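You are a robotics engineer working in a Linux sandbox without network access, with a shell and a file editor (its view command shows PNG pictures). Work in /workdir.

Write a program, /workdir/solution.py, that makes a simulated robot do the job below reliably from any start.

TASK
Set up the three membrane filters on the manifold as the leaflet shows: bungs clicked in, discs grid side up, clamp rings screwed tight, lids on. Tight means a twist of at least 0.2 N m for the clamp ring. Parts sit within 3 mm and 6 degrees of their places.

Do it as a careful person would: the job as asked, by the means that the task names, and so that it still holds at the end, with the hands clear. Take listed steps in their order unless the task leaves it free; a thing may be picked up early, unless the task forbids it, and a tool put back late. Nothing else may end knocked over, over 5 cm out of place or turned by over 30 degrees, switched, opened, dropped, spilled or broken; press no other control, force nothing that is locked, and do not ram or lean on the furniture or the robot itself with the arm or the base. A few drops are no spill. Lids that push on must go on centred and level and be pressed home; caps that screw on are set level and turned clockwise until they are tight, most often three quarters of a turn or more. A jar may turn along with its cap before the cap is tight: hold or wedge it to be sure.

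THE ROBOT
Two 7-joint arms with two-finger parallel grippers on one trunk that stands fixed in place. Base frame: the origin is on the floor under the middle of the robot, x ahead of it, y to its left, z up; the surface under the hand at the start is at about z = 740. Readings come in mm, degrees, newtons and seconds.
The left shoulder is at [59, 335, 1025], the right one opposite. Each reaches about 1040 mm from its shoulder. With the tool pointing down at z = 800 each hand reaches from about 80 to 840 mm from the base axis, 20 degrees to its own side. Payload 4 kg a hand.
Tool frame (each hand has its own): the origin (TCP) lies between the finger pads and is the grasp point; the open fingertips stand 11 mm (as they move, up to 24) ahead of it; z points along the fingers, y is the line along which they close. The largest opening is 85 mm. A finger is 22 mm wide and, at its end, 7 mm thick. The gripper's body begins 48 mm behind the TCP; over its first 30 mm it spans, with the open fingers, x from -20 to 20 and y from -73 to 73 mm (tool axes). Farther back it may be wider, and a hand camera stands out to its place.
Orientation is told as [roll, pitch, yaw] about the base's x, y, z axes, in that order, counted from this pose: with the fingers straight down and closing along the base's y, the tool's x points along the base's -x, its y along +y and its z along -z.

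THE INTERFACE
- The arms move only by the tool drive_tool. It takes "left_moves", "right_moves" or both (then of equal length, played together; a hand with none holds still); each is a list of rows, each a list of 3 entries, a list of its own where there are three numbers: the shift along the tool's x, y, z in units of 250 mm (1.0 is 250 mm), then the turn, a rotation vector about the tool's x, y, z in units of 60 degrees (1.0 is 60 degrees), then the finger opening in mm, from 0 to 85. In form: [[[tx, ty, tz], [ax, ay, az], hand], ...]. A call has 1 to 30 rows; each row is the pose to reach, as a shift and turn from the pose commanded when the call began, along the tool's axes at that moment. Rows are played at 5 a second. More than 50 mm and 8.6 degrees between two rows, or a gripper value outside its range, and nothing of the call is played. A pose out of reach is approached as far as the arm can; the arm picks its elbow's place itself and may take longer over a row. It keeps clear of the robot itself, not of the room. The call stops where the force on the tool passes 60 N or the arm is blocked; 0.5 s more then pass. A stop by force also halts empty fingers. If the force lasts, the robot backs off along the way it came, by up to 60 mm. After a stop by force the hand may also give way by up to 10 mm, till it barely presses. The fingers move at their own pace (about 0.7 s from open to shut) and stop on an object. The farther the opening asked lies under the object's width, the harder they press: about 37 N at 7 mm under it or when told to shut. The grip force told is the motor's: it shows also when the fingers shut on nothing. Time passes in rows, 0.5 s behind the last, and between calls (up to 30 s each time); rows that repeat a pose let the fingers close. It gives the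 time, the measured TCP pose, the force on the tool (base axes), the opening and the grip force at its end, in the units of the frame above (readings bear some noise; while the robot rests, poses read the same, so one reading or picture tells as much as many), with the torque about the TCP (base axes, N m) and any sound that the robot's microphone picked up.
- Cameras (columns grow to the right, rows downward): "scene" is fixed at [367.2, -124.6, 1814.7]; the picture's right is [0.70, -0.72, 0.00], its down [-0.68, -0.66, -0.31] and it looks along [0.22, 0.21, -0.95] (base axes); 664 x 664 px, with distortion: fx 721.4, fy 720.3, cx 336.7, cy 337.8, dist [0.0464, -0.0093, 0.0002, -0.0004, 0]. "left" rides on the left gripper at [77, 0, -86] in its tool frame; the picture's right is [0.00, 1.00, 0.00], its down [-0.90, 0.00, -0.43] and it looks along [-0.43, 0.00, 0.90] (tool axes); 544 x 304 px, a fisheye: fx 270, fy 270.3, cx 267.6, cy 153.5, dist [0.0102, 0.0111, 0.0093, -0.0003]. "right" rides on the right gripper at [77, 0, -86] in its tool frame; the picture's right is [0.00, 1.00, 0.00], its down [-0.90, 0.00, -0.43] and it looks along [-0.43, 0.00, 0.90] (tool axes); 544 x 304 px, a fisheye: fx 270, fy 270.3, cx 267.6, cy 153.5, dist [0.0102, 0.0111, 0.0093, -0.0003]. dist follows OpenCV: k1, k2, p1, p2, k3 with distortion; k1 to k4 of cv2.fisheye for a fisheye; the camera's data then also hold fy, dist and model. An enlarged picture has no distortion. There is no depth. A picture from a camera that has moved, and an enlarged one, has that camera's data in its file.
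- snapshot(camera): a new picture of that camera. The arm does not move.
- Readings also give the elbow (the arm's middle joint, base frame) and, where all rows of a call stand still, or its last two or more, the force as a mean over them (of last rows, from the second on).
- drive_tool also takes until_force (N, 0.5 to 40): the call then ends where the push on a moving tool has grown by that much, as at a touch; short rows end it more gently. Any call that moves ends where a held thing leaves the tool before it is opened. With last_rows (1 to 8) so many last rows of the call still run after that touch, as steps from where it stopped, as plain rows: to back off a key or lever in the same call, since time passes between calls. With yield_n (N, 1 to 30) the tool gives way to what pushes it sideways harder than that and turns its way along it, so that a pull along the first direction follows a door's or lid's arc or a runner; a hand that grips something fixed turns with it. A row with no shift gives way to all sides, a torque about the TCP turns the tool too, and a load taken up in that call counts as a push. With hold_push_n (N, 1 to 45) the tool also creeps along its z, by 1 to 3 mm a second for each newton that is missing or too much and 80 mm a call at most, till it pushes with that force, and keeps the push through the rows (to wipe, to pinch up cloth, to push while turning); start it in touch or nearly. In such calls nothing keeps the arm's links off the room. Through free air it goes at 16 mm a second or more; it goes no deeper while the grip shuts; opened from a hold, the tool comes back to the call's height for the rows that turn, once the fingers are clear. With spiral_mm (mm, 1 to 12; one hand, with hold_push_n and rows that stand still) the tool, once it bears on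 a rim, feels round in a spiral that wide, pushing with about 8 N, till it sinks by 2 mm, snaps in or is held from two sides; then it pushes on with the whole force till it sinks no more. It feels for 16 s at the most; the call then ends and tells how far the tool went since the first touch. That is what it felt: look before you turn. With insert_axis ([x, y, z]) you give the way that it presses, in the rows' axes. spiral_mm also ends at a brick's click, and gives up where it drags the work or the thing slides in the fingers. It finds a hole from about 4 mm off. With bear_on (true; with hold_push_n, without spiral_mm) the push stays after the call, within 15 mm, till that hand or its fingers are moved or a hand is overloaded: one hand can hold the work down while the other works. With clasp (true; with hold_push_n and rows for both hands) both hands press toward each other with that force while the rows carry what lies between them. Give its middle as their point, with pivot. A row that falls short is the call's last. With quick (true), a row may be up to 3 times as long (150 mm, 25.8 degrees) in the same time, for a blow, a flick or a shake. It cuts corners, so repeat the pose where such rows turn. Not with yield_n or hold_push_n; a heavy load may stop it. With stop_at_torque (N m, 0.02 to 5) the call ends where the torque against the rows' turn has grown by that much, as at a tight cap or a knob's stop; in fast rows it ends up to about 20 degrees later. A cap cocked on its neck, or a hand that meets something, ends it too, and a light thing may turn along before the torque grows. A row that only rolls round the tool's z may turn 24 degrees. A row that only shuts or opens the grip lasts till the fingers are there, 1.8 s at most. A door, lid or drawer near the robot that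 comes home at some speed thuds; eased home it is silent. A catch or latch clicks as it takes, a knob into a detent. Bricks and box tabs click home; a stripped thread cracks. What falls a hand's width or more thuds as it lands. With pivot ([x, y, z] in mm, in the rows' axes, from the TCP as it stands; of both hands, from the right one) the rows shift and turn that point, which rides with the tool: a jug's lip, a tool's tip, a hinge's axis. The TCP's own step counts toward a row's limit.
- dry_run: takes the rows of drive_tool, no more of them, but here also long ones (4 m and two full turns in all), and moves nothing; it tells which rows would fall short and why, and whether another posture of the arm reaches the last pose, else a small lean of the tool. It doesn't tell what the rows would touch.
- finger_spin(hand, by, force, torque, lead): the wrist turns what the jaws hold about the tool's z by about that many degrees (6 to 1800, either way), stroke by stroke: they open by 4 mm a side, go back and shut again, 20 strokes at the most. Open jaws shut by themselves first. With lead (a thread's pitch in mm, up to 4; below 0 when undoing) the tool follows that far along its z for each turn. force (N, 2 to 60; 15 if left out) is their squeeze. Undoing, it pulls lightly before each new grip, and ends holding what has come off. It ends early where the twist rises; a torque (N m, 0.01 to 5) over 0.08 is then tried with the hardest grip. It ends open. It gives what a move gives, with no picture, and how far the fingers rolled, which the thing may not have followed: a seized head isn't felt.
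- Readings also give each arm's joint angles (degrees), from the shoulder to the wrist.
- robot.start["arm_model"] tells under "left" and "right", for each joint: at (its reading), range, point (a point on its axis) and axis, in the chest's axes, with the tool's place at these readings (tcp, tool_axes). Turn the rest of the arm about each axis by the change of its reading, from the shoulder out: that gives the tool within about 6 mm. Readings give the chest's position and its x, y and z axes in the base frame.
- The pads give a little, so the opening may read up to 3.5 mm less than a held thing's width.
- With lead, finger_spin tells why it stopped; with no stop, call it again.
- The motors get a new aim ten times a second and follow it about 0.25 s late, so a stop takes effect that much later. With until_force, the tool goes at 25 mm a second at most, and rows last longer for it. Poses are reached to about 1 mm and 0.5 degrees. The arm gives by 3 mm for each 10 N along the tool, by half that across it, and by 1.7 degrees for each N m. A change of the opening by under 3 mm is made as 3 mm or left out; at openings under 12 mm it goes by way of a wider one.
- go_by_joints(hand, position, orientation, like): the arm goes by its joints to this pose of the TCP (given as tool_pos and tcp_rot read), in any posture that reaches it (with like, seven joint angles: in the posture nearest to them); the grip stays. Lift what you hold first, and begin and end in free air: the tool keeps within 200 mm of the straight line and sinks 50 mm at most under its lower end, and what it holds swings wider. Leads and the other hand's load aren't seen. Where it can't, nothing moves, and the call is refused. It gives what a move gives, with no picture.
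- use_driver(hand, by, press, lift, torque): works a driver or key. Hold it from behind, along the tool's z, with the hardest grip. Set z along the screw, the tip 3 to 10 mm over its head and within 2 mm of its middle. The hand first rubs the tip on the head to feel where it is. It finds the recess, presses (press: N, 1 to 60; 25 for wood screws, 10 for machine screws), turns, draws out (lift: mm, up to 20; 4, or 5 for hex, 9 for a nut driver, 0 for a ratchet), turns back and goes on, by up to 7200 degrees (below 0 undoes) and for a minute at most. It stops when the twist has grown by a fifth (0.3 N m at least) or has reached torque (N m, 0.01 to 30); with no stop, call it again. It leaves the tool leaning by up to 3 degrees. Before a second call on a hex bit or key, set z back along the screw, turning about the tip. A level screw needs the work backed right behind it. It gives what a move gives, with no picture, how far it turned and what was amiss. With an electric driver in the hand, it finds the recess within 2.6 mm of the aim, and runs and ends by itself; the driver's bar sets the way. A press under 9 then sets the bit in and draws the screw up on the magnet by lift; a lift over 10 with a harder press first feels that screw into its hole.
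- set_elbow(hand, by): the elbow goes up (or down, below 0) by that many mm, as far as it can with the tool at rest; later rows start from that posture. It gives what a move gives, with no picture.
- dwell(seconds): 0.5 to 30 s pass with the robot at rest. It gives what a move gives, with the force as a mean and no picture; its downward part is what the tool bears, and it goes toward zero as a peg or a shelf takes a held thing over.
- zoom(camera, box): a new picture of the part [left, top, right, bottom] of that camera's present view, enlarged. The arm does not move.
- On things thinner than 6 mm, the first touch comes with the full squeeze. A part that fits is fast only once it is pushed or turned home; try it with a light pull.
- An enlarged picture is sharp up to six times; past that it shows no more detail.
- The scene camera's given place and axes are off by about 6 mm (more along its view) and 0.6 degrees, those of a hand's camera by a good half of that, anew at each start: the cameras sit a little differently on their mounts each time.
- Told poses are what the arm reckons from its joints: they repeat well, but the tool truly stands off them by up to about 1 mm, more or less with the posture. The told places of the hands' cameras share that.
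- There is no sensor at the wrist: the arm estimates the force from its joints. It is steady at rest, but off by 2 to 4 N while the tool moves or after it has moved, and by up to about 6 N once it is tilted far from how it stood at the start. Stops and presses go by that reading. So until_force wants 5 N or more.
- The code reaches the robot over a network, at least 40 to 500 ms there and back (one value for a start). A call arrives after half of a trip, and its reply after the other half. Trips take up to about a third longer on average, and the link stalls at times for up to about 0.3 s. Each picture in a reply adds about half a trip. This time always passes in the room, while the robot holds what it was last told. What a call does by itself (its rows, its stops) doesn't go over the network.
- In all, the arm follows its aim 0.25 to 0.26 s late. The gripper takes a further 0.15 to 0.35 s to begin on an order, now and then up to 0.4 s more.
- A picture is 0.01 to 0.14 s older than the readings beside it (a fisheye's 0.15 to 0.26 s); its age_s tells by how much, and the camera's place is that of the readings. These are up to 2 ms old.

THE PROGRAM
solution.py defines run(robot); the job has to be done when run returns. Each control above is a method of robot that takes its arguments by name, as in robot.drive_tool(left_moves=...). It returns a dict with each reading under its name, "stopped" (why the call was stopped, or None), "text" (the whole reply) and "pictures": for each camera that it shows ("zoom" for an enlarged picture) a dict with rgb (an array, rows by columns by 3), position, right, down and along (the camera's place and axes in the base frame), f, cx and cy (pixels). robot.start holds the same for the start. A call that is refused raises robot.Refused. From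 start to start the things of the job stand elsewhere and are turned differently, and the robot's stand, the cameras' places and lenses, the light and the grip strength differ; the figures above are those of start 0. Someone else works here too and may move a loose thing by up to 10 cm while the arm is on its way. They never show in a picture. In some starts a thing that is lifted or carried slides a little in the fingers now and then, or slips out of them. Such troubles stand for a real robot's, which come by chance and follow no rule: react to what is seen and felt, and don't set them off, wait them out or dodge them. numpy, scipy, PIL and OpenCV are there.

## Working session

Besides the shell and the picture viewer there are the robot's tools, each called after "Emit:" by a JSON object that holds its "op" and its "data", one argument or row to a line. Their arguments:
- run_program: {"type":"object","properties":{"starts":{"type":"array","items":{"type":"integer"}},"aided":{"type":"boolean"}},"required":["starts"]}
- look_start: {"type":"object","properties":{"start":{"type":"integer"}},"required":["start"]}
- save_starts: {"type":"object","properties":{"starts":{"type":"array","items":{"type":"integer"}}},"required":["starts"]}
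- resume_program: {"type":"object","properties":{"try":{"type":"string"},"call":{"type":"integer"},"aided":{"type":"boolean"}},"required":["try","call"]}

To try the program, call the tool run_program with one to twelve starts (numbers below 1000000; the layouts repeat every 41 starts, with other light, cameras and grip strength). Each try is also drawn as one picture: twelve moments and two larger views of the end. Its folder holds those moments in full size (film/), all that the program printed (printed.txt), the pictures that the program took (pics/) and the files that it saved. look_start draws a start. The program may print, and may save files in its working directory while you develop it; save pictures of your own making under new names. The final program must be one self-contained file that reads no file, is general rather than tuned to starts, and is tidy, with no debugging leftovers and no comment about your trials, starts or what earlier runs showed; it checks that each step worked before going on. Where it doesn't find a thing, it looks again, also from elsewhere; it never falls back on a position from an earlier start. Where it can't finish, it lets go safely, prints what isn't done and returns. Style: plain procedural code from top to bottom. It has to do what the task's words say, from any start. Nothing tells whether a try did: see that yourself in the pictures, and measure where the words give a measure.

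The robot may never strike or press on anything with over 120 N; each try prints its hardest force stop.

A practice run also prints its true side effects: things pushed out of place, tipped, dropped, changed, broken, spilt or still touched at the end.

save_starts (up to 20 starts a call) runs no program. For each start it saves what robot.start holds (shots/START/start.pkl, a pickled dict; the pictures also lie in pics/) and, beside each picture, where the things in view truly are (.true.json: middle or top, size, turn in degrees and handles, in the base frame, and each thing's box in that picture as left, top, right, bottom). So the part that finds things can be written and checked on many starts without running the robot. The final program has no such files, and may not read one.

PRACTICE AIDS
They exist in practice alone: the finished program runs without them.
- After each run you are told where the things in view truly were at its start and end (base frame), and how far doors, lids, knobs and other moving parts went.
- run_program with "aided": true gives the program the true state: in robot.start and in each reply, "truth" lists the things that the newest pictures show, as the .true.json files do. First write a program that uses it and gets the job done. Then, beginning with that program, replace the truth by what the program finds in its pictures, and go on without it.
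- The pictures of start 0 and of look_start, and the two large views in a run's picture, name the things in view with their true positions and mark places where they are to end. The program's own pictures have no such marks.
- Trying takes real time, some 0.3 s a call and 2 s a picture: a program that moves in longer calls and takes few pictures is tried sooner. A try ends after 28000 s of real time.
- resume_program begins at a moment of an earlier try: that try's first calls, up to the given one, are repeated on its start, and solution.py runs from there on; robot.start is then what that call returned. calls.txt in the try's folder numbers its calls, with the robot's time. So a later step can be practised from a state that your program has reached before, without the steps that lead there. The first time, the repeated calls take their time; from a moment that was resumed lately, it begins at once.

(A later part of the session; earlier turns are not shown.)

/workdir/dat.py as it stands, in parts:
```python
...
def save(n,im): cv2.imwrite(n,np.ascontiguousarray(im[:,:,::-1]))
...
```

Emit:
{"op": "run_program", "data": {
  "starts": [301,305,310,317,322,329,333,337]
}}

```text
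start 301: the program ran to its end; ended at 4501 s after 2211 calls; force stops 1, the hardest at 60 N; side effects: holder stand tipped; holder stand was pushed out of place; picture: runs/039_start301/film.png
truly, at the start (base frame, mm): filter manifold middle [644.0, 127.0, 774.0], turned -82.0 degrees; filter holder middle [653.0, 372.0, 769.0], turned -176.0 degrees; membrane disc middle [380.0, 302.0, 758.0], turned -94.0 degrees; filter funnel middle [669.0, -106.0, 772.0], turned 6.0 degrees; funnel lid middle [345.0, 215.0, 754.0], turned -176.0 degrees; filter holder middle [419.0, 167.0, 769.0], turned -178.0 degrees; membrane disc middle [452.0, 297.0, 758.0], turned -94.0 degrees; filter funnel middle [456.0, -217.0, 772.0], turned 115.0 degrees; funnel lid middle [459.0, 76.0, 754.0], turned 144.0 degrees; filter holder middle [489.0, 457.0, 769.0], turned -73.0 degrees; membrane disc middle [524.0, 291.0, 758.0], turned -94.0 degrees; filter funnel middle [587.0, -216.0, 772.0], turned 85.0 degrees; funnel lid middle [509.0, -21.0, 754.0], turned -136.0 degrees; rubber bung middle [491.0, 232.0, 753.0], turned -8.0 degrees; clamp ring middle [378.0, -76.0, 750.0], turned 174.0 degrees; rubber bung middle [532.0, 131.0, 753.0], turned 65.0 degrees
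truly, at the end (base frame, mm): filter manifold middle [644.0, 127.0, 774.0], turned -82.0 degrees; filter holder middle [630.0, 221.0, 825.0], turned 169.0 degrees; filter funnel middle [644.0, 127.0, 886.0], turned -14.0 degrees; funnel lid middle [342.0, 208.0, 754.0], turned -175.0 degrees; filter holder middle [431.0, 227.0, 760.0], turned 160.0 degrees; membrane disc middle [453.0, 310.0, 759.0], turned 174.0 degrees; filter funnel middle [456.0, -217.0, 772.0], turned 115.0 degrees; funnel lid middle [459.0, 75.0, 754.0], turned 138.0 degrees; filter holder middle [644.0, 127.0, 825.0], turned 81.0 degrees; membrane disc middle [564.0, 282.0, 746.0], turned 32.0 degrees; filter funnel middle [587.0, -216.0, 772.0], turned 85.0 degrees; funnel lid middle [644.0, 127.0, 925.0], turned -105.0 degrees; rubber bung middle [644.0, 127.0, 807.0], turned -22.0 degrees; clamp ring middle [378.0, -76.0, 750.0], turned 174.0 degrees; rubber bung middle [630.0, 221.0, 807.0], turned 78.0 degrees; clamp ring middle [496.0, -131.0, 750.0], turned -30.0 degrees
drop bung; drop disc; drop disc; drop lid;  s in shares], **options)
  File "solution.py", line 349, in follow
    now.update(robot.drive_tool(**{hand + "_moves": rows}, **options))
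               ~~~~~~~~~~~~~~~~^^^^^^^^^^^^^^^^^^^^^^^^^^^^^^^^^^^^^^
  File "solution.py", line 1697, in call
    if r.get('t',0)>_LIMIT[0]: raise TimeoutError('dev limit')
                               ^^^^^^^^^^^^^^^^^^^^^^^^^^^^^^^
TimeoutError: dev limit

t 4498.9 calls 2211

start 305: the program ran to its end; ended at 1781 s after 1052 calls; force stops 0; side effects: none; picture: runs/039_start305/film.png
truly, at the start (base frame, mm): filter manifold middle [540.0, 104.0, 774.0], turned -92.0 degrees; filter holder middle [399.0, 463.0, 769.0], turned 138.0 degrees; membrane disc middle [273.0, 290.0, 758.0], turned -90.0 degrees; filter funnel middle [280.0, -202.0, 772.0], turned -10.0 degrees; funnel lid middle [258.0, 133.0, 754.0], turned -145.0 degrees; filter holder middle [250.0, 220.0, 769.0], turned -103.0 degrees; membrane disc middle [345.0, 290.0, 758.0], turned -90.0 degrees; filter funnel middle [429.0, -148.0, 772.0], turned 59.0 degrees; funnel lid middle [439.0, -9.0, 754.0], turned 107.0 degrees; filter holder middle [567.0, 350.0, 769.0], turned 150.0 degrees; membrane disc middle [417.0, 290.0, 758.0], turned -90.0 degrees; filter funnel middle [384.0, -244.0, 772.0], turned 146.0 degrees; funnel lid middle [336.0, 72.0, 754.0], turned 14.0 degrees; rubber bung middle [276.0, 443.0, 753.0], turned -106.0 degrees; clamp ring middle [247.0, -64.0, 750.0], turned -88.0 degrees; rubber bung middle [430.0, 77.0, 753.0], turned -144.0 degrees
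truly, at the end (base frame, mm): filter manifold middle [540.0, 104.0, 774.0], turned -92.0 degrees; filter holder middle [537.0, 9.0, 825.0], turned 63.0 degrees; filter funnel middle [538.0, 9.0, 886.0], turned -36.0 degrees; funnel lid middle [538.0, 9.0, 925.0], turned -175.0 degrees; filter holder middle [540.0, 104.0, 825.0], turned -154.0 degrees; filter funnel middle [542.0, 199.0, 886.0], turned -81.0 degrees; funnel lid middle [543.0, 199.0, 925.0], turned -148.0 degrees; filter holder middle [542.0, 199.0, 825.0], turned -5.0 degrees; filter funnel middle [540.0, 104.0, 886.0], turned -106.0 degrees; funnel lid middle [540.0, 103.0, 925.0], turned 28.0 degrees; rubber bung middle [538.0, 9.0, 807.0], turned -167.0 degrees; clamp ring middle [540.0, 104.0, 852.0], turned -125.0 degrees; rubber bung middle [543.0, 199.0, 807.0], turned -136.0 degrees; clamp ring middle [537.0, 9.0, 852.0], turned 124.0 degrees; rubber bung middle [540.0, 104.0, 807.0], turned 104.0 degrees; clamp ring middle [542.0, 199.0, 852.0], turned 143.0 degrees
drop disc; drop ring; All three filters are set up.
t 1780.7 calls 1052

start 310: the program ran to its end; ended at 2722 s after 1561 calls; force stops 0; side effects: none; picture: runs/039_start310/film.png
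truly, at the start (base frame, mm): filter manifold middle [758.0, 121.0, 774.0], turned -90.0 degrees; filter holder middle [556.0, 459.0, 769.0], turned 36.0 degrees; membrane disc middle [513.0, 307.0, 758.0], turned -100.0 degrees; filter funnel middle [492.0, -157.0, 772.0], turned -96.0 degrees; funnel lid middle [451.0, 451.0, 754.0], turned 108.0 degrees; filter holder middle [490.0, 150.0, 769.0], turned -38.0 degrees; membrane disc middle [584.0, 294.0, 758.0], turned -100.0 degrees; filter funnel middle [477.0, -234.0, 772.0], turned -83.0 degrees; funnel lid middle [609.0, 145.0, 754.0], turned 100.0 degrees; filter holder middle [772.0, 402.0, 769.0], turned -137.0 degrees; membrane disc middle [655.0, 281.0, 758.0], turned -100.0 degrees; filter funnel middle [738.0, -265.0, 772.0], turned -23.0 degrees; funnel lid middle [563.0, 21.0, 754.0], turned 22.0 degrees; rubber bung middle [647.0, -36.0, 753.0], turned 106.0 degrees; clamp ring middle [517.0, -62.0, 750.0], turned -113.0 degrees; rubber bung middle [673.0, 82.0, 753.0], turned 94.0 degrees
truly, at the end (base frame, mm): filter manifold middle [758.0, 120.0, 774.0], turned -90.0 degrees; filter holder middle [757.0, 26.0, 825.0], turned -69.0 degrees; filter funnel middle [759.0, 215.0, 886.0], turned 94.0 degrees; funnel lid middle [451.0, 451.0, 754.0], turned 108.0 degrees; filter holder middle [758.0, 120.0, 825.0], turned -130.0 degrees; filter funnel middle [477.0, -234.0, 772.0], turned -83.0 degrees; funnel lid middle [759.0, 215.0, 925.0], turned 100.0 degrees; filter holder middle [759.0, 215.0, 825.0], turned 146.0 degrees; membrane disc middle [646.0, 306.0, 751.0], turned -173.0 degrees; filter funnel middle [758.0, 120.0, 886.0], turned 34.0 degrees; funnel lid middle [759.0, 119.0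, 925.0], turned 37.0 degrees; rubber bung middle [758.0, 120.0, 807.0], turned 120.0 degrees; clamp ring middle [759.0, 215.0, 852.0], turned -161.0 degrees; rubber bung middle [759.0, 215.0, 807.0], turned 94.0 degrees; clamp ring middle [758.0, 120.0, 852.0], turned -33.0 degrees; rubber bung middle [757.0, 25.0, 807.0], turned -89.0 degrees
drop bung; drop disc; drop disc; drop ring; Not done: right filter: no disc; right filter: no funnel; right filter: no ring; right filter: no lid
t 2721.8 calls 1561

start 317: the program ran to its end; ended at 1824 s after 1166 calls; force stops 0; side effects: none; picture: runs/039_start317/film.png
truly, at the start (base frame, mm): filter manifold middle [637.0, 92.0, 774.0], turned -99.0 degrees; filter holder middle [344.0, 360.0, 769.0], turned -70.0 degrees; membrane disc middle [369.0, 281.0, 758.0], turned -88.0 degrees; filter funnel middle [436.0, -124.0, 772.0], turned -119.0 degrees; funnel lid middle [375.0, 119.0, 754.0], turned -165.0 degrees; filter holder middle [493.0, 451.0, 769.0], turned 11.0 degrees; membrane disc middle [441.0, 283.0, 758.0], turned -88.0 degrees; filter funnel middle [503.0, -43.0, 772.0], turned 166.0 degrees; funnel lid middle [508.0, 107.0, 754.0], turned 23.0 degrees; filter holder middle [660.0, 329.0, 769.0], turned -73.0 degrees; membrane disc middle [513.0, 286.0, 758.0], turned -88.0 degrees; filter funnel middle [713.0, -179.0, 772.0], turned -53.0 degrees; funnel lid middle [398.0, 196.0, 754.0], turned 177.0 degrees; rubber bung middle [478.0, 37.0, 753.0], turned 137.0 degrees; clamp ring middle [342.0, -103.0, 750.0], turned 10.0 degrees; rubber bung middle [428.0, 449.0, 753.0], turned -9.0 degrees
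truly, at the end (base frame, mm): filter manifold middle [637.0, 92.0, 774.0], turned -99.0 degrees; filter holder middle [623.0, -2.0, 825.0], turned -164.0 degrees; membrane disc middle [651.0, 186.0, 853.0], turned -70.0 degrees; filter funnel middle [622.0, -2.0, 886.0], turned -95.0 degrees; funnel lid middle [622.0, -2.0, 925.0], turned -165.0 degrees; filter holder middle [637.0, 92.0, 825.0], turned -75.0 degrees; filter funnel middle [652.0, 186.0, 886.0], turned -86.0 degrees; funnel lid middle [652.0, 186.0, 925.0], turned 53.0 degrees; filter holder middle [651.0, 186.0, 825.0], turned -110.0 degrees; membrane disc middle [623.0, -2.0, 853.0], turned -171.0 degrees; filter funnel middle [637.0, 92.0, 886.0], turned -176.0 degrees; funnel lid middle [637.0, 91.0, 925.0], turned 177.0 degrees; rubber bung middle [637.0, 92.0, 807.0], turned 150.0 degrees; clamp ring middle [623.0, -2.0, 852.0], turned -38.0 degrees; rubber bung middle [623.0, -2.0, 807.0], turned -101.0 degrees; clamp ring middle [637.0, 92.0, 852.0], turned 170.0 degrees
drop disc; drop disc; drop disc; drop disc; All three filters are set up.
t 1823.7 calls 1166

start 322: the program ran to its end; ended at 2438 s after 1319 calls; force stops 0; side effects: none; picture: runs/039_start322/film.png
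truly, at the start (base frame, mm): filter manifold middle [586.0, 90.0, 774.0], turned -84.0 degrees; filter holder middle [527.0, 445.0, 769.0], turned 84.0 degrees; membrane disc middle [332.0, 274.0, 758.0], turned -81.0 degrees; filter funnel middle [308.0, -169.0, 772.0], turned -45.0 degrees; funnel lid middle [318.0, 188.0, 754.0], turned 179.0 degrees; filter holder middle [621.0, 325.0, 769.0], turned 30.0 degrees; membrane disc middle [403.0, 285.0, 758.0], turned -81.0 degrees; filter funnel middle [401.0, -210.0, 772.0], turned -90.0 degrees; funnel lid middle [334.0, 110.0, 754.0], turned -120.0 degrees; filter holder middle [632.0, 415.0, 769.0], turned 167.0 degrees; membrane disc middle [475.0, 295.0, 758.0], turned -81.0 degrees; filter funnel middle [564.0, -139.0, 772.0], turned -95.0 degrees; funnel lid middle [432.0, 14.0, 754.0], turned 106.0 degrees; rubber bung middle [303.0, 463.0, 753.0], turned 130.0 degrees; clamp ring middle [299.0, -63.0, 750.0], turned -85.0 degrees; rubber bung middle [458.0, 210.0, 753.0], turned 125.0 degrees
truly, at the end (base frame, mm): filter manifold middle [586.0, 90.0, 774.0], turned -84.0 degrees; filter holder middle [527.0, 445.0, 769.0], turned 84.0 degrees; membrane disc middle [332.0, 274.0, 758.0], turned -81.0 degrees; filter funnel middle [295.0, -165.0, 772.0], turned -46.0 degrees; funnel lid middle [318.0, 188.0, 754.0], turned 179.0 degrees; filter holder middle [576.0, 185.0, 825.0], turned -40.0 degrees; filter funnel middle [586.0, 90.0, 886.0], turned -44.0 degrees; funnel lid middle [586.0, 90.0, 925.0], turned -105.0 degrees; filter holder middle [586.0, 90.0, 825.0], turned 62.0 degrees; filter funnel middle [577.0, 184.0, 886.0], turned -41.0 degrees; funnel lid middle [578.0, 184.0, 925.0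], turned 136.0 degrees; clamp ring middle [586.0, 90.0, 852.0], turned -114.0 degrees; rubber bung middle [577.0, 184.0, 807.0], turned 124.0 degrees; clamp ring middle [396.0, -88.0, 750.0], turned 56.0 degrees; rubber bung middle [586.0, 90.0, 807.0], turned -103.0 degrees; clamp ring middle [576.0, 185.0, 852.0], turned -114.0 degrees
drop bung; drop funnel; drop ring; Not done: right filter: no bung; right filter: no holder; right filter: no disc; right filter: no funnel; right filter: no ring; right filter: no lid
t 2438.1 calls 1319

start 329: the program ran to its end; ended at 1450 s after 960 calls; force stops 0; side effects: none; picture: runs/039_start329/film.png
truly, at the start (base frame, mm): filter manifold middle [520.0, 105.0, 774.0], turned -89.0 degrees; filter holder middle [269.0, 438.0, 769.0], turned 162.0 degrees; membrane disc middle [266.0, 262.0, 758.0], turned -85.0 degrees; filter funnel middle [455.0, -210.0, 772.0], turned 133.0 degrees; funnel lid middle [396.0, -10.0, 754.0], turned -120.0 degrees; filter holder middle [447.0, 410.0, 769.0], turned -18.0 degrees; membrane disc middle [338.0, 269.0, 758.0], turned -85.0 degrees; filter funnel middle [539.0, -196.0, 772.0], turned -1.0 degrees; funnel lid middle [379.0, -117.0, 754.0], turned -61.0 degrees; filter holder middle [559.0, 346.0, 769.0], turned -91.0 degrees; membrane disc middle [409.0, 275.0, 758.0], turned -85.0 degrees; filter funnel middle [513.0, -121.0, 772.0], turned 22.0 degrees; funnel lid middle [414.0, 132.0, 754.0], turned 173.0 degrees; rubber bung middle [268.0, 159.0, 753.0], turned 119.0 degrees; clamp ring middle [274.0, -96.0, 750.0], turned 152.0 degrees; rubber bung middle [346.0, 177.0, 753.0], turned 154.0 degrees
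truly, at the end (base frame, mm): filter manifold middle [520.0, 105.0, 774.0], turned -89.0 degrees; filter holder middle [521.0, 10.0, 825.0], turned 100.0 degrees; membrane disc middle [522.0, 10.0, 853.0], turned 161.0 degrees; filter funnel middle [522.0, 11.0, 886.0], turned 72.0 degrees; funnel lid middle [520.0, 105.0, 925.0], turned -120.0 degrees; filter holder middle [520.0, 105.0, 825.0], turned -127.0 degrees; membrane disc middle [520.0, 105.0, 853.0], turned -164.0 degrees; filter funnel middle [520.0, 105.0, 886.0], turned -65.0 degrees; funnel lid middle [523.0, 11.0, 925.0], turned -61.0 degrees; filter holder middle [519.0, 200.0, 825.0], turned -164.0 degrees; membrane disc middle [519.0, 200.0, 853.0], turned -143.0 degrees; filter funnel middle [520.0, 199.0, 886.0], turned -120.0 degrees; funnel lid middle [520.0, 199.0, 925.0], turned -127.0 degrees; rubber bung middle [521.0, 10.0, 807.0], turned 134.0 degrees; clamp ring middle [520.0, 105.0, 852.0], turned 117.0 degrees; rubber bung middle [520.0, 105.0, 807.0], turned 151.0 degrees
drop disc; All three filters are set up.
t 1450.4 calls 960

start 333: the program ran to its end; ended at 2339 s after 1190 calls; force stops 0; side effects: none; picture: runs/039_start333/film.png
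truly, at the start (base frame, mm): filter manifold middle [629.0, 105.0, 774.0], turned -91.0 degrees; filter holder middle [587.0, 445.0, 769.0], turned 115.0 degrees; membrane disc middle [349.0, 281.0, 758.0], turned -95.0 degrees; filter funnel middle [638.0, -155.0, 772.0], turned -94.0 degrees; funnel lid middle [536.0, -10.0, 754.0], turned 91.0 degrees; filter holder middle [436.0, 454.0, 769.0], turned 97.0 degrees; membrane disc middle [421.0, 275.0, 758.0], turned -95.0 degrees; filter funnel middle [471.0, -215.0, 772.0], turned 47.0 degrees; funnel lid middle [354.0, -100.0, 754.0], turned 91.0 degrees; filter holder middle [752.0, 366.0, 769.0], turned -127.0 degrees; membrane disc middle [493.0, 268.0, 758.0], turned -95.0 degrees; filter funnel middle [571.0, -166.0, 772.0], turned -90.0 degrees; funnel lid middle [652.0, -272.0, 754.0], turned -106.0 degrees; rubber bung middle [542.0, 107.0, 753.0], turned -13.0 degrees; clamp ring middle [374.0, 56.0, 750.0], turned 138.0 degrees; rubber bung middle [446.0, 183.0, 753.0], turned -107.0 degrees
truly, at the end (base frame, mm): filter manifold middle [630.0, 105.0, 774.0], turned -91.0 degrees; filter holder middle [630.0, 105.0, 825.0], turned 68.0 degrees; membrane disc middle [629.0, 10.0, 853.0], turned 110.0 degrees; filter funnel middle [630.0, 200.0, 886.0], turned 79.0 degrees; funnel lid middle [631.0, 200.0, 925.0], turned -164.0 degrees; filter holder middle [629.0, 10.0, 825.0], turned 7.0 degrees; filter funnel middle [629.0, 10.0, 886.0], turned 151.0 degrees; funnel lid middle [630.0, 105.0, 925.0], turned 136.0 degrees; filter holder middle [631.0, 200.0, 825.0], turned -125.0 degrees; filter funnel middle [630.0, 105.0, 886.0], turned 94.0 degrees; funnel lid middle [629.0, 11.0, 925.0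], turned -17.0 degrees; rubber bung middle [630.0, 200.0, 807.0], turned -1.0 degrees; clamp ring middle [631.0, 200.0, 852.0], turned 126.0 degrees; rubber bung middle [629.0, 10.0, 807.0], turned -169.0 degrees; clamp ring middle [629.0, 10.0, 852.0], turned -164.0 degrees; rubber bung middle [630.0, 105.0, 807.0], turned 44.0 degrees
drop bung; drop disc; drop disc; drop disc; All three filters are set up.
t 2338.5 calls 1190

start 337: the program ran to its end; ended at 1604 s after 1018 calls; force stops 0; side effects: none; picture: runs/039_start337/film.png
truly, at the start (base frame, mm): filter manifold middle [548.0, 147.0, 774.0], turned 96.0 degrees; filter holder middle [251.0, 361.0, 774.0], turned -90.0 degrees; membrane disc middle [266.0, 281.0, 758.0], turned -87.0 degrees; filter funnel middle [271.0, -77.0, 772.0], turned -56.0 degrees; funnel lid middle [345.0, 204.0, 754.0], turned 110.0 degrees; filter holder middle [333.0, 467.0, 769.0], turned 13.0 degrees; membrane disc middle [338.0, 285.0, 758.0], turned -87.0 degrees; filter funnel middle [242.0, -161.0, 772.0], turned -162.0 degrees; funnel lid middle [291.0, 120.0, 754.0], turned -58.0 degrees; filter holder middle [521.0, 381.0, 769.0], turned -104.0 degrees; membrane disc middle [410.0, 289.0, 758.0], turned -87.0 degrees; filter funnel middle [541.0, -206.0, 772.0], turned -31.0 degrees; funnel lid middle [443.0, 72.0, 754.0], turned -83.0 degrees; rubber bung middle [391.0, -36.0, 753.0], turned 127.0 degrees; clamp ring middle [340.0, -216.0, 750.0], turned 77.0 degrees; rubber bung middle [430.0, 222.0, 753.0], turned -27.0 degrees
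truly, at the end (base frame, mm): filter manifold middle [548.0, 147.0, 774.0], turned 96.0 degrees; filter holder middle [547.0, 147.0, 825.0], turned -144.0 degrees; filter funnel middle [538.0, 241.0, 886.0], turned 7.0 degrees; funnel lid middle [538.0, 241.0, 925.0], turned 125.0 degrees; filter holder middle [557.0, 53.0, 825.0], turned -90.0 degrees; filter funnel middle [557.0, 52.0, 886.0], turned 163.0 degrees; funnel lid middle [547.0, 146.0, 925.0], turned -27.0 degrees; filter holder middle [538.0, 241.0, 825.0], turned 174.0 degrees; filter funnel middle [547.0, 147.0, 886.0], turned -15.0 degrees; funnel lid middle [557.0, 52.0, 925.0], turned -54.0 degrees; rubber bung middle [558.0, 53.0, 807.0], turned 112.0 degrees; clamp ring middle [557.0, 53.0, 852.0], turned 66.0 degrees; rubber bung middle [538.0, 242.0, 807.0], turned -29.0 degrees; clamp ring middle [547.0, 147.0, 852.0], turned -172.0 degrees; rubber bung middle [548.0, 147.0, 807.0], turned -164.0 degrees; clamp ring middle [538.0, 241.0, 852.0], turned 39.0 degrees
drop holder; drop disc; drop lid; All three filters are set up.
t 1604.0 calls 1018
```

```bash
cd /workdir; cat ov.sh odd.sh lg.sh; ./ov.sh 039_start322 | cut -c1-200 | head -120
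```

```text
#!/bin/sh
# overview of a try
f=$(find /workdir/runs/$1 -name log.txt | head -1)
grep -E 'add_part|< deliver|sits_right =|click_in =|screw_ring =|turn_ring =|hand_over =|is_there = (None|False|\()|put_back =|> survey|pick_up =|REFUSED|heard|Error' $f | awk '{ $2=""; print }' | sed -E 's/ +/ /g; s/stack\[[^]]*\]//; s/\. . .*(heard.*)/\1/; s/[<>] //; s/ = /=/' | cut -c1-60 | tr '\n' ';' | sed -E 's/;([0-9]+ add_part [a-z]+)/\n\1/g'; echo
#!/bin/sh
# only the steps of a batch that didn't go straight through
for f in /workdir/runs/$1_start*; do n=$(basename $f); ./ov.sh $n | grep -E 'survey;|False|put_back|REFUSED|Error|heard: [^s]|hand_over' | grep -v '^2 survey_room;[0-9]* survey_room$' | sed "s/^/${n#*start}: /; s/;[0-9]* add_part=None//" | cut -c1-${W:-420}; done
#!/bin/sh
# lg.sh try from to [grep -v pattern]
f=$(find /workdir/runs/$1 -name log.txt | head -1)
awk -v a=$2 -v b=$3 '$1+0>=a && $1+0<=b && $1 ~ /^[0-9]+$/' $f | grep -vE "${4:-zzzz}" | sed -E 's/^ *([0-9]+) +[0-9.]+ +/\1 /; s/\{\} //; s/stopped in row/row/; s/: the force on the tool changed by as much as was asked/ touch/; s/ q3 [-0-9.]+//; s/, /,/g; s/  +/ /g; s/ sc[0-9.]+//g' | cut -c1-${W:-190}
2 survey_room;77 survey_room
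96 add_part bung ;109 pick_up=(left,0);121 deliver=True;124 sits_right=True;124 add_part=None;135 heard: snap;136 click_in=True
136 add_part bung ;149 pick_up=(left,0);161 deliver=True;164 sits_right=True;164 add_part=None;174 heard: snap;175 click_in=True
175 add_part bung ;189 pick_up=(left,0);189 heard FORCED DROP bung;191 heard: thud;192 put_back=None;192 survey;219 sits_right=False;221 survey;248 sits_right=False;250 survey;277 sits_right=False;279
366 add_part holder ;378 pick_up=(left,0);390 deliver=True;393 sits_right=True;393 add_part=None
393 add_part holder ;406 pick_up=(left,0);418 deliver=True;421 sits_right=True;421 add_part=None
421 add_part disc ;434 pick_up=(left,0);445 deliver=True;448 sits_right=True;448 add_part=None
448 add_part disc ;461 pick_up=(left,0);472 deliver=True;475 sits_right=True;475 add_part=None
475 add_part funnel ;490 pick_up=(right,0);501 deliver=True;504 sits_right=True;504 add_part=None
504 add_part funnel ;518 pick_up=(right,0);518 heard FORCED DROP funnel;521 put_back=None;521 survey;550 sits_right=False;583 pick_up=(right,1);599 hand_over=True;611 deliver=True;614 sits_right=True;
614 add_part ring ;628 pick_up=(left,0);640 deliver=True;643 sits_right=True;643 add_part=None;695 turn_ring=True;708 screw_ring=True
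708 add_part ring ;722 pick_up=(left,0);722 heard FORCED DROP ring;725 put_back=None;725 survey;754 sits_right=False;770 pick_up=(left,0);782 deliver=True;785 sits_right=True;785 add_part=None;837 tur
850 add_part lid ;863 pick_up=(left,0);875 deliver=True;878 sits_right=True;878 add_part=None
878 add_part lid ;892 pick_up=(left,0);904 deliver=True;907 sits_right=True;907 add_part=None;920 sits_right=False
922 add_part bung ;922 survey;950 sits_right=False;952 survey;980 sits_right=False;982 survey;1010 sits_right=False;1012 survey;1040 sits_right=False;1042 survey;1070 sits_right=False;1072 survey;1100
1119 add_part bung ;1119 survey;1147 sits_right=False;1149 survey;1177 sits_right=False;1179 survey;1207 sits_right=False;1209 survey;1237 sits_right=False;1239 survey;1267 sits_right=False;1269 surve
```

View /workdir/runs/039_start322/film.png

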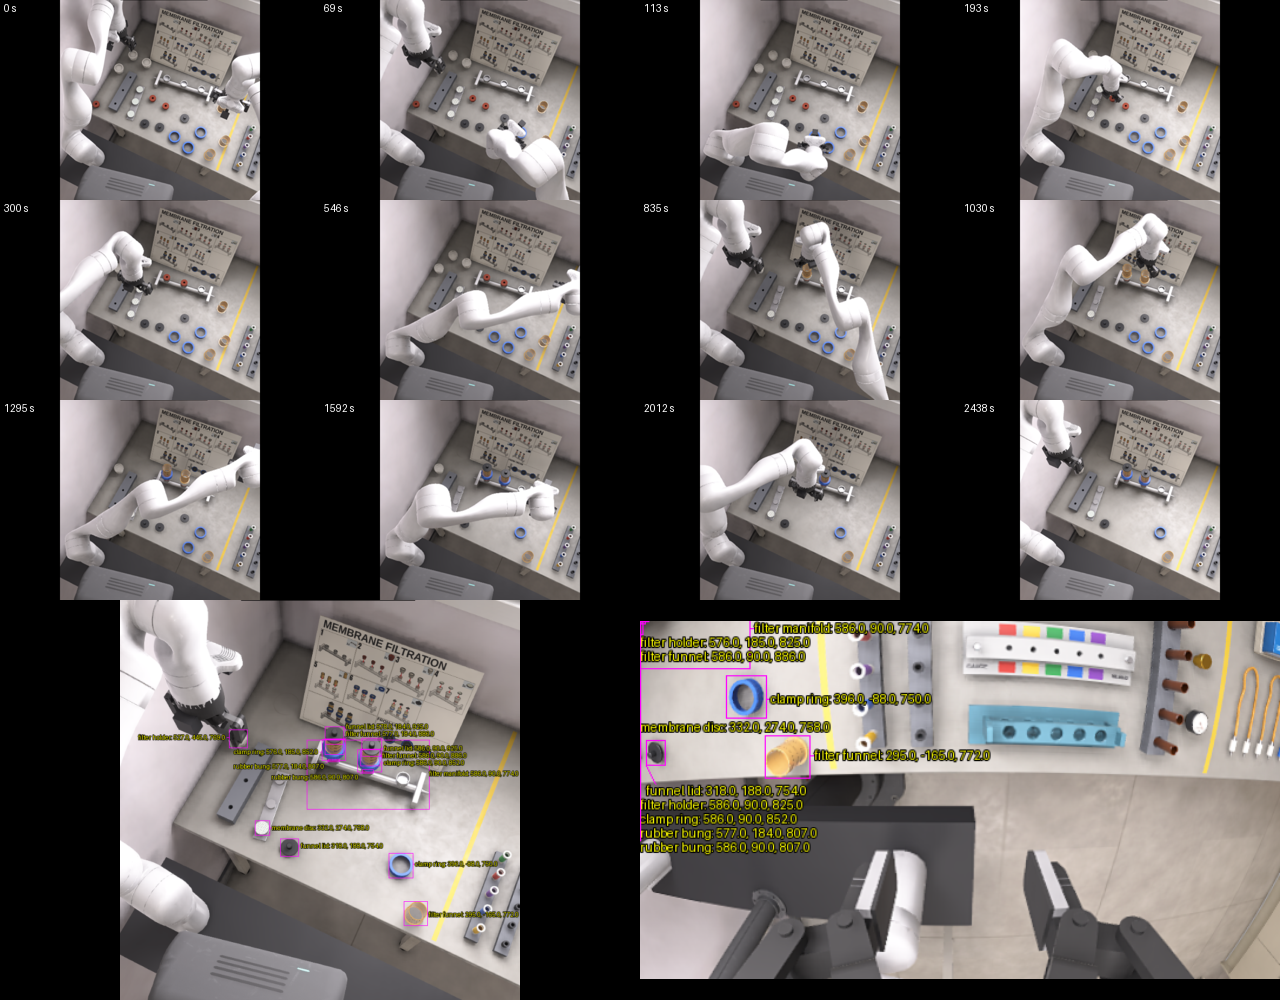

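```bash
cd /workdir; ls runs/039_start322/film; W=170 ./lg.sh 039_start322 185 222 | head -70; cat pm.py
```

```text
00_0s.png
01_69s.png
02_113s.png
03_193s.png
04_300s.png
05_546s.png
06_835s.png
07_1030s.png
08_1295s.png
09_1592s.png
10_2012s.png
11_2438s.png
185 . d l [304.9,459.3,798.1] [0.2,-28.1,119.9] F [-1.3,0.6,1.6] op 47.9 0.0 
185 < reach_for = (left,0,-28)
186 . d l [304.7,459.4,785.9] [0.3,-28.1,119.9] F [-1.0,0.9,1.4] op 47.9 0.1 
187 . d l [305.1,459.6,782.8] [0.2,-28.1,119.9] F [-0.9,1.5,1.3] op 47.9 0.2 
187 < feel_along left [305.2 459.5 782.3] [-0.0 -0.0 -1.0] (4,0) 8 = 0.46
188 . d l [305.1,459.6,783.0] [0.2,-28.4,120.0] F [-0.7,1.9,1.1] op 32.7 12.5 
188 < close_on left bung@[302.7 463.8 740.1]^[0.2 -0.3] sh0.69 0 = True
189 . d l [305.6,459.3,857.9] [0.1,-28.3,120.0] F [-1.5,-0.3,0.1] op 32.7 13.2 
189 < pick_up = (left,0)
189 heard FORCED DROP bung
190 . d l [305.0,460.0,857.7] [0.1,-28.3,120.0] F [-1.1,-0.6,0.6] op 42.2 0.1 
191 . d l [305.0,460.0,857.8] [0.1,-28.3,120.0] F [-1.2,-0.5,0.4] op 30.0 0.1 heard: thud 
191 > put_back left
192 . d l [305.0,460.0,857.8] [0.1,-28.3,120.0] F [-1.1,-0.6,0.5] op 39.9 0.1 
192 < put_back = None
192 < fetch = None
192 > survey 
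193 . d l [305.0,460.0,857.8] [0.1,-28.3,120.0] F [-1.1,-0.6,0.6] op 85.1 0.0 
194 . g l [363.9,362.4,942.5] [-11.9,-12.4,155.5] F [-1.3,1.0,-1.9] op 85.1 0.0 
195 . g l [365.1,229.8,1055.6] [-0.1,0.0,179.9] F [0.4,0.8,-0.9] op 85.1 0.1 
195 < travel left [18.0 2.4 0.0 102.5 0.0 75.1 -18.0] = True
197 . g l [365.0,19.5,1054.8] [-0.2,0.0,179.9] F [0.8,1.1,-0.2] op 85.1 0.0 
197 < travel left [45.4 17.6 0.0 83.7 0.0 78.7 -45.3] = True
199 . g l [364.6,-190.7,1054.9] [-0.2,0.0,179.9] F [1.0,1.2,0.8] op 85.1 0.0 
199 < travel left [59.5 43.7 0.0 39.8 0.0 96.5 -59.5] = True
201 . g l [414.7,-190.0,1055.2] [0.1,22.0,-180.0] F [0.2,-1.3,-1.1] op 85.1 0.1 
201 < travel left [65.2 37.9 0.0 54.8 20.3 78.4 -67.8] = True
203 . g l [415.0,20.1,1055.1] [0.1,22.0,-179.9] F [2.2,-2.3,0.3] op 85.1 0.0 
203 < travel left [52.2 12.6 0.0 94.7 19.9 60.3 -60.3] = True
205 . g l [414.7,229.8,1054.9] [-0.2,21.8,179.8] F [1.1,-1.8,-1.1] op 85.1 0.0 
205 < travel left [22.5 -5.2 0.0 114.1 10.6 51.1 -27.7] = True
207 . g l [564.7,230.4,1054.5] [-0.2,31.8,-180.0] F [0.9,-1.6,-1.6] op 85.1 0.1 
207 < travel left [16.2 9.1 0.0 104.0 14.3 36.9 -25.3] = True
209 . g l [565.2,19.5,1055.1] [0.2,32.0,179.9] F [1.0,-2.0,-1.9] op 85.1 0.0 
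209 < travel left [42.2 22.6 0.0 85.1 27.3 50.7 -55.6] = True
211 . g l [564.9,-190.5,1054.2] [-0.2,32.3,179.8] F [1.9,0.3,-0.3] op 85.1 0.1 
211 < travel left [56.7 47.0 0.0 41.9 27.4 74.0 -60.3] = True
212 < find_manifold list9 = True
212 < find_parts list9 list9 = None 
212 < survey = None
212 > review stack[594.3 -3.6 0.0]
212 > hover stack[594.3 -3.6 0.0] 70 830.00
213 . d l [565.0,-190.2,1054.4] [0.2,31.8,180.0] F [1.0,-0.4,-0.3] op 69.9 0.1 
214 . g l [594.2,-3.2,876.6] [0.2,0.0,-179.9] F [-0.1,-0.7,0.0] op 69.9 0.0 
214 < travel left [31.9 52.0 0.0 56.2 0.0 71.8 -31.9] = True
214 < hover = (left,[594.3 -3.6 846.3],M)
214 > sits_right left bung stack[594.3 -3.6 0.0]
215 . d l [594.2,-3.5,876.7] [0.1,0.1,-179.9] F [-0.1,-0.6,0.0] op 69.9 0.1 
216 < locate bung@[594.3 -3.6 794.0]^[0.0 0.0] 4 2 () = None #28
216 < locate bung@[594.3 -3.6 794.0]^[0.0 0.0] 14 30 ([1.0 0.0 0.0],[0.7 0.7 0.0],[0.0 1.0 0.0],[-0.7 0.7 0.0]) = bung@[594.4 -3.4 779.9]^[0.9 -1.4] sh0.44 #29
217 . d l [579.6,-17.9,900.4] [0.0,0.1,-179.9] F [-0.7,-0.2,-1.0] op 69.9 0.1 
217 < step_aside left = None
218 . d l [580.1,-18.3,901.6] [0.1,0.1,-179.9] F [-0.7,-0.7,-0.7] op 69.9 0.1 
219 < locate bung@[594.3 -3.6 794.0]^[0.0 0.0] 4 2 () = None #30
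219 < locate bung@[594.3 -3.6 794.0]^[0.0 0.0] 14 30 ([1.0 0.0 0.0],[0.7 0.7 0.0],[0.0 1.0 0.0],[-0.7 0.7 0.0]) = bung@[594.6 -3.1 779.8]^[0.3 -2.2] sh0.44 #31
219 < sits_right = False
220 . d l [580.1,-18.3,901.5] [0.1,0.1,-179.9] F [-0.7,-0.7,-0.8] op 69.9 0.0 
221 < locate socket@[594.3 -3.6 788.0]^[0.0 0.0] 8 0.50 = socket@[595.4 -4.1 787.9]^[-0.0 0.0] sh0.68 #32
221 < measure_stack left socket stack[595.4 -4.1 0.0] = True
221 < review = None
221 > fetch bung stack[595.4 -4.1 0.0]
221 < fetch = None
221 > survey 
222 . d l [580.1,-18.3,901.6] [0.1,0.1,-179.9] F [-0.7,-0.6,-0.6] op 85.1 0.0 
import sys,glob
from PIL import Image,ImageDraw
run=sys.argv[1]; cols=int(sys.argv[2]); S=int(sys.argv[3]); ids=sys.argv[4:]
W=Image.new('RGB',(cols*S,((len(ids)+cols-1)//cols)*S))
    f=glob.glob(f'runs/{run}/pics/{int(i):03d}_*.png')[0]; im=Image.open(f).convert('RGB'); im.thumbnail((S,S),Image.LANCZOS)
    W.paste(im,(k%cols*S,k//cols*S)); ImageDraw.Draw(W).text((k%cols*S+3,k//cols*S+3),str(i),fill=(255,0,0))
W.save('m1.png')
```

```bash
cd /workdir; ls runs/039_start322/pics | grep left.png | sed -n 18,60p | tr '\n' ' '; python3 - <<'E'
from PIL import Image
import glob
fs=sorted(glob.glob('/workdir/runs/039_start322/film/*.png'))
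ims=[Image.open(fs[i]).convert('RGB') for i in (1,5,8,9)]
print(ims[0].size)
W=Image.new('RGB',(1328,1328))
for k,im in enumerate(ims): W.paste(im.resize((664,664)),(k%2*664,k//2*664))
W.save('/workdir/m1.png')
E
```

```text
1025_left.png 1027_left.png 1029_left.png 102_left.png 1031_left.png 1033_left.png 1048_left.png 1050_left.png 1052_left.png 1054_left.png 1056_left.png 1058_left.png 105_left.png 1060_left.png 1062_left.png 1064_left.png 1078_left.png 107_left.png 1080_left.png 1082_left.png 1085_left.png 1087_left.png 1089_left.png 1091_left.png 1093_left.png 1095_left.png 109_left.png 1109_left.png 1111_left.png 1113_left.png 1115_left.png 1117_left.png 1119_left.png 111_left.png 1121_left.png 1123_left.png 1125_left.png 1140_left.png 1142_left.png 1144_left.png 1146_left.png 1148_left.png 114_left.png (640, 400)
```

View /workdir/m1.png

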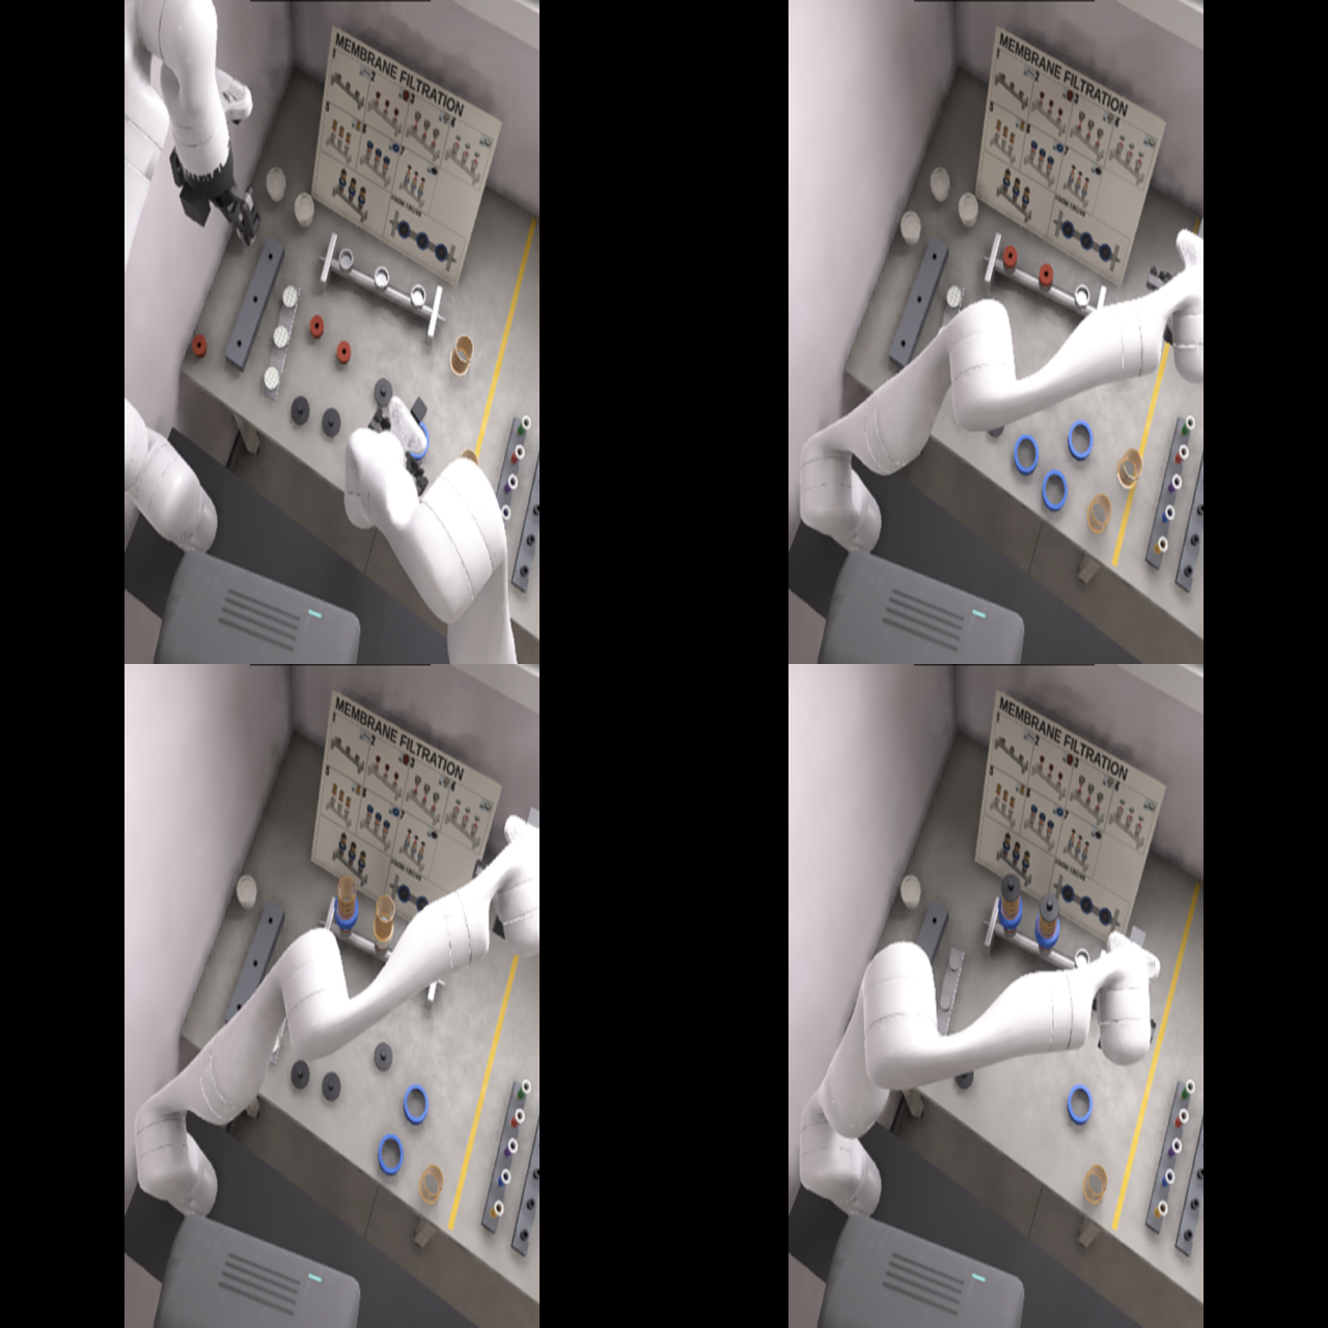

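```bash
cd /workdir; W=900 ./odd.sh 039 | grep -E '^(310|301)' | cut -c1-700
```

```text
301: 178 add_part bung ;193 pick_up=(left,0);193 heard FORCED DROP bung;196 put_back=None;196 survey;224 sits_right=False;231 is_there=(4.32,105.27);233 pick_up=None;233 survey;261 sits_right=False;267 is_there=(5.00,105.24);268 pick_up=None;268 survey;296 sits_right=False;302 is_there=(3.82,105.43);304 pick_up=None;304 survey;332 sits_right=False;339 is_there=(4.82,105.26);340 pick_up=None;340 survey;368 sits_right=False;374 is_there=(4.47,105.28);375 pick_up=None;375 survey;403 sits_right=False
301: 432 add_part holder ;446 pick_up=(left,1);470 hand_over=True;482 deliver=True;485 sits_right=True
301: 485 add_part disc ;502 pick_up=(left,0);502 heard FORCED DROP disc;505 put_back=None;505 survey;534 sits_right=False;592 pick_up=None;592 survey;621 sits_right=False;648 pick_up=None;648 survey;677 sits_right=False;727 pick_up=None;727 survey;756 sits_right=False;763 is_there=(6.97,22.81);796 pick_up=None;796 survey;826 sits_right=False;841 pick_up=(left,0);841 heard FORCED DROP disc;844 put_back=None;844 survey;872 sits_right=False
301: 1026 add_part lid ;1040 pick_up=(left,0);1040 heard FORCED DROP lid;1043 put_back=None;1043 survey;1071 sits_right=False;1086 pick_up=(left,0);1096 deliver=True;1099 sits_right=True;1108 sits_right=False;1124 sits_right=False
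301: 1126 add_part bung ;1132 is_there=(4.51,105.32);1134 pick_up=None;1134 survey;1162 sits_right=False;1168 is_there=(4.50,105.39);1169 pick_up=None;1169 survey;1197 sits_right=False;1203 is_there=(5.23,105.37);1205 pick_up=None;1205 survey;1233 sits_right=False;1240 is_there=(4.33,105.35);1241 pick_up=None;1241 survey;1269 sits_right=False;1275 is_there=(4.79,105.30);1276 pick_up=None;1276 survey;1304 sits_right=False;1310 is_there=(4.24,105.42);1312 pick_up=None;1312 survey;1340 sits_right=False
301: 1342 add_part disc ;1395 pick_up=(left,1);1396 put_back=None;1396 survey;1426 sits_right=False;1448 pick_up=None;1448 survey;1478 sits_right=False;1511 pick_up=None;1511 survey;1541 sits_right=False;1548 is_there=(6.64,162.65);1602 pick_up=None;1602 survey;1632 sits_right=False;1643 is_there=None;1643 survey;1673 sits_right=False;1684 pick_up=None;1684 survey;1714 sits_right=False;1723 sits_right=False;1739 sits_right=False
301: 1741 add_part bung ;1746 is_there=(3.61,105.24);1748 pick_up=None;1748 survey;1776 sits_right=False;1789 pick_up=None;1789 survey;1817 sits_right=False;1823 is_there=(4.53,105.40);1825 pick_up=None;1825 survey;1853 sits_right=False;1860 is_there=(4.39,105.36);1861 pick_up=None;1861 survey;1889 sits_right=False;1895 is_there=(4.46,105.32);1896 pick_up=None;1896 survey;1924 sits_right=False;1930 is_there=(4.26,105.40);1932 pick_up=None;1932 survey;1960 sits_right=False
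301: 1962 add_part disc ;1969 is_there=None;1969 survey;1999 sits_right=False;2009 is_there=None;2009 survey;2038 sits_right=False;2066 pick_up=None;2066 survey;2096 sits_right=False;2102 is_there=(6.49,149.68);2102 pick_up=None;2102 survey;2132 sits_right=False;2142 is_there=None;2142 survey;2171 sits_right=False;2179 is_there=(18.85,123.69);2179 pick_up=None;2179 survey;2210 sits_right=False;add_part(robot, stack);File line 1503, in add_part;if raise TimeoutError('dev limit');TimeoutError: limit;
310: 171 add_part bung ;184 pick_up=(left,0);184 heard FORCED DROP bung;187 put_back=None;187 survey;213 sits_right=False;219 is_there=(2.50,0.38);231 pick_up=(left,1);255 hand_over=True;268 deliver=True;271 sits_right=True;281 heard: snap;282 click_in=True
310: 369 add_part disc ;384 pick_up=(left,0);384 heard FORCED DROP disc;387 put_back=None;387 survey;415 sits_right=False;430 pick_up=(left,0);441 deliver=True;444 sits_right=True
310: 444 add_part disc ;458 pick_up=(left,0);458 heard FORCED DROP disc;461 put_back=None;461 survey;489 sits_right=False;504 pick_up=(left,0);516 deliver=True;519 sits_right=True
310: 519 add_part disc ;519 survey;548 sits_right=False;550 survey;579 sits_right=False;585 is_there=(7.90,0.10);585 pick_up=None;585 survey;614 sits_right=False;616 survey;645 sits_right=False;647 survey;676 sits_right=False;682 is_there=(7.48,0.09);682 pick_up=None;682 survey;711 sits_right=False
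310: 769 add_part ring ;786 pick_up=(left,0);786 heard FORCED DROP ring;789 put_back=None;789 survey;818 sits_right=False;835 pick_up=(left,0);847 deliver=True;850 sits_right=True;911 turn_ring=True;924 screw_ring=True
310: 1053 add_part lid ;1068 pick_up=(left,0);1078 deliver=True;1081 sits_right=True;1099 sits_right=False
310: 1101 add_part disc ;1101 survey;1130 sits_right=False;1139 is_there=None;1139 survey;1167 sits_right=False;1169 survey;1198 sits_right=False;1200 survey;1230 sits_right=False;1239 is_there=None;1239 survey;1267 sits_right=False;1275 is_there=(4.26,158.49);1287 pick_up=None;1287 survey;1316 sits_right=False;1337 sits_right=False
310: 1339 add_part disc ;1339 survey;1368 sits_right=False;1377 is_there=None;1377 survey;1405 sits_right=False;1407 survey;1436 sits_right=False;1438 survey;1468 sits_right=False;1477 is_there=None;1477 survey;1505 sits_right=False;1507 survey;1536 sits_right=False;1557 sits_right=False;
```

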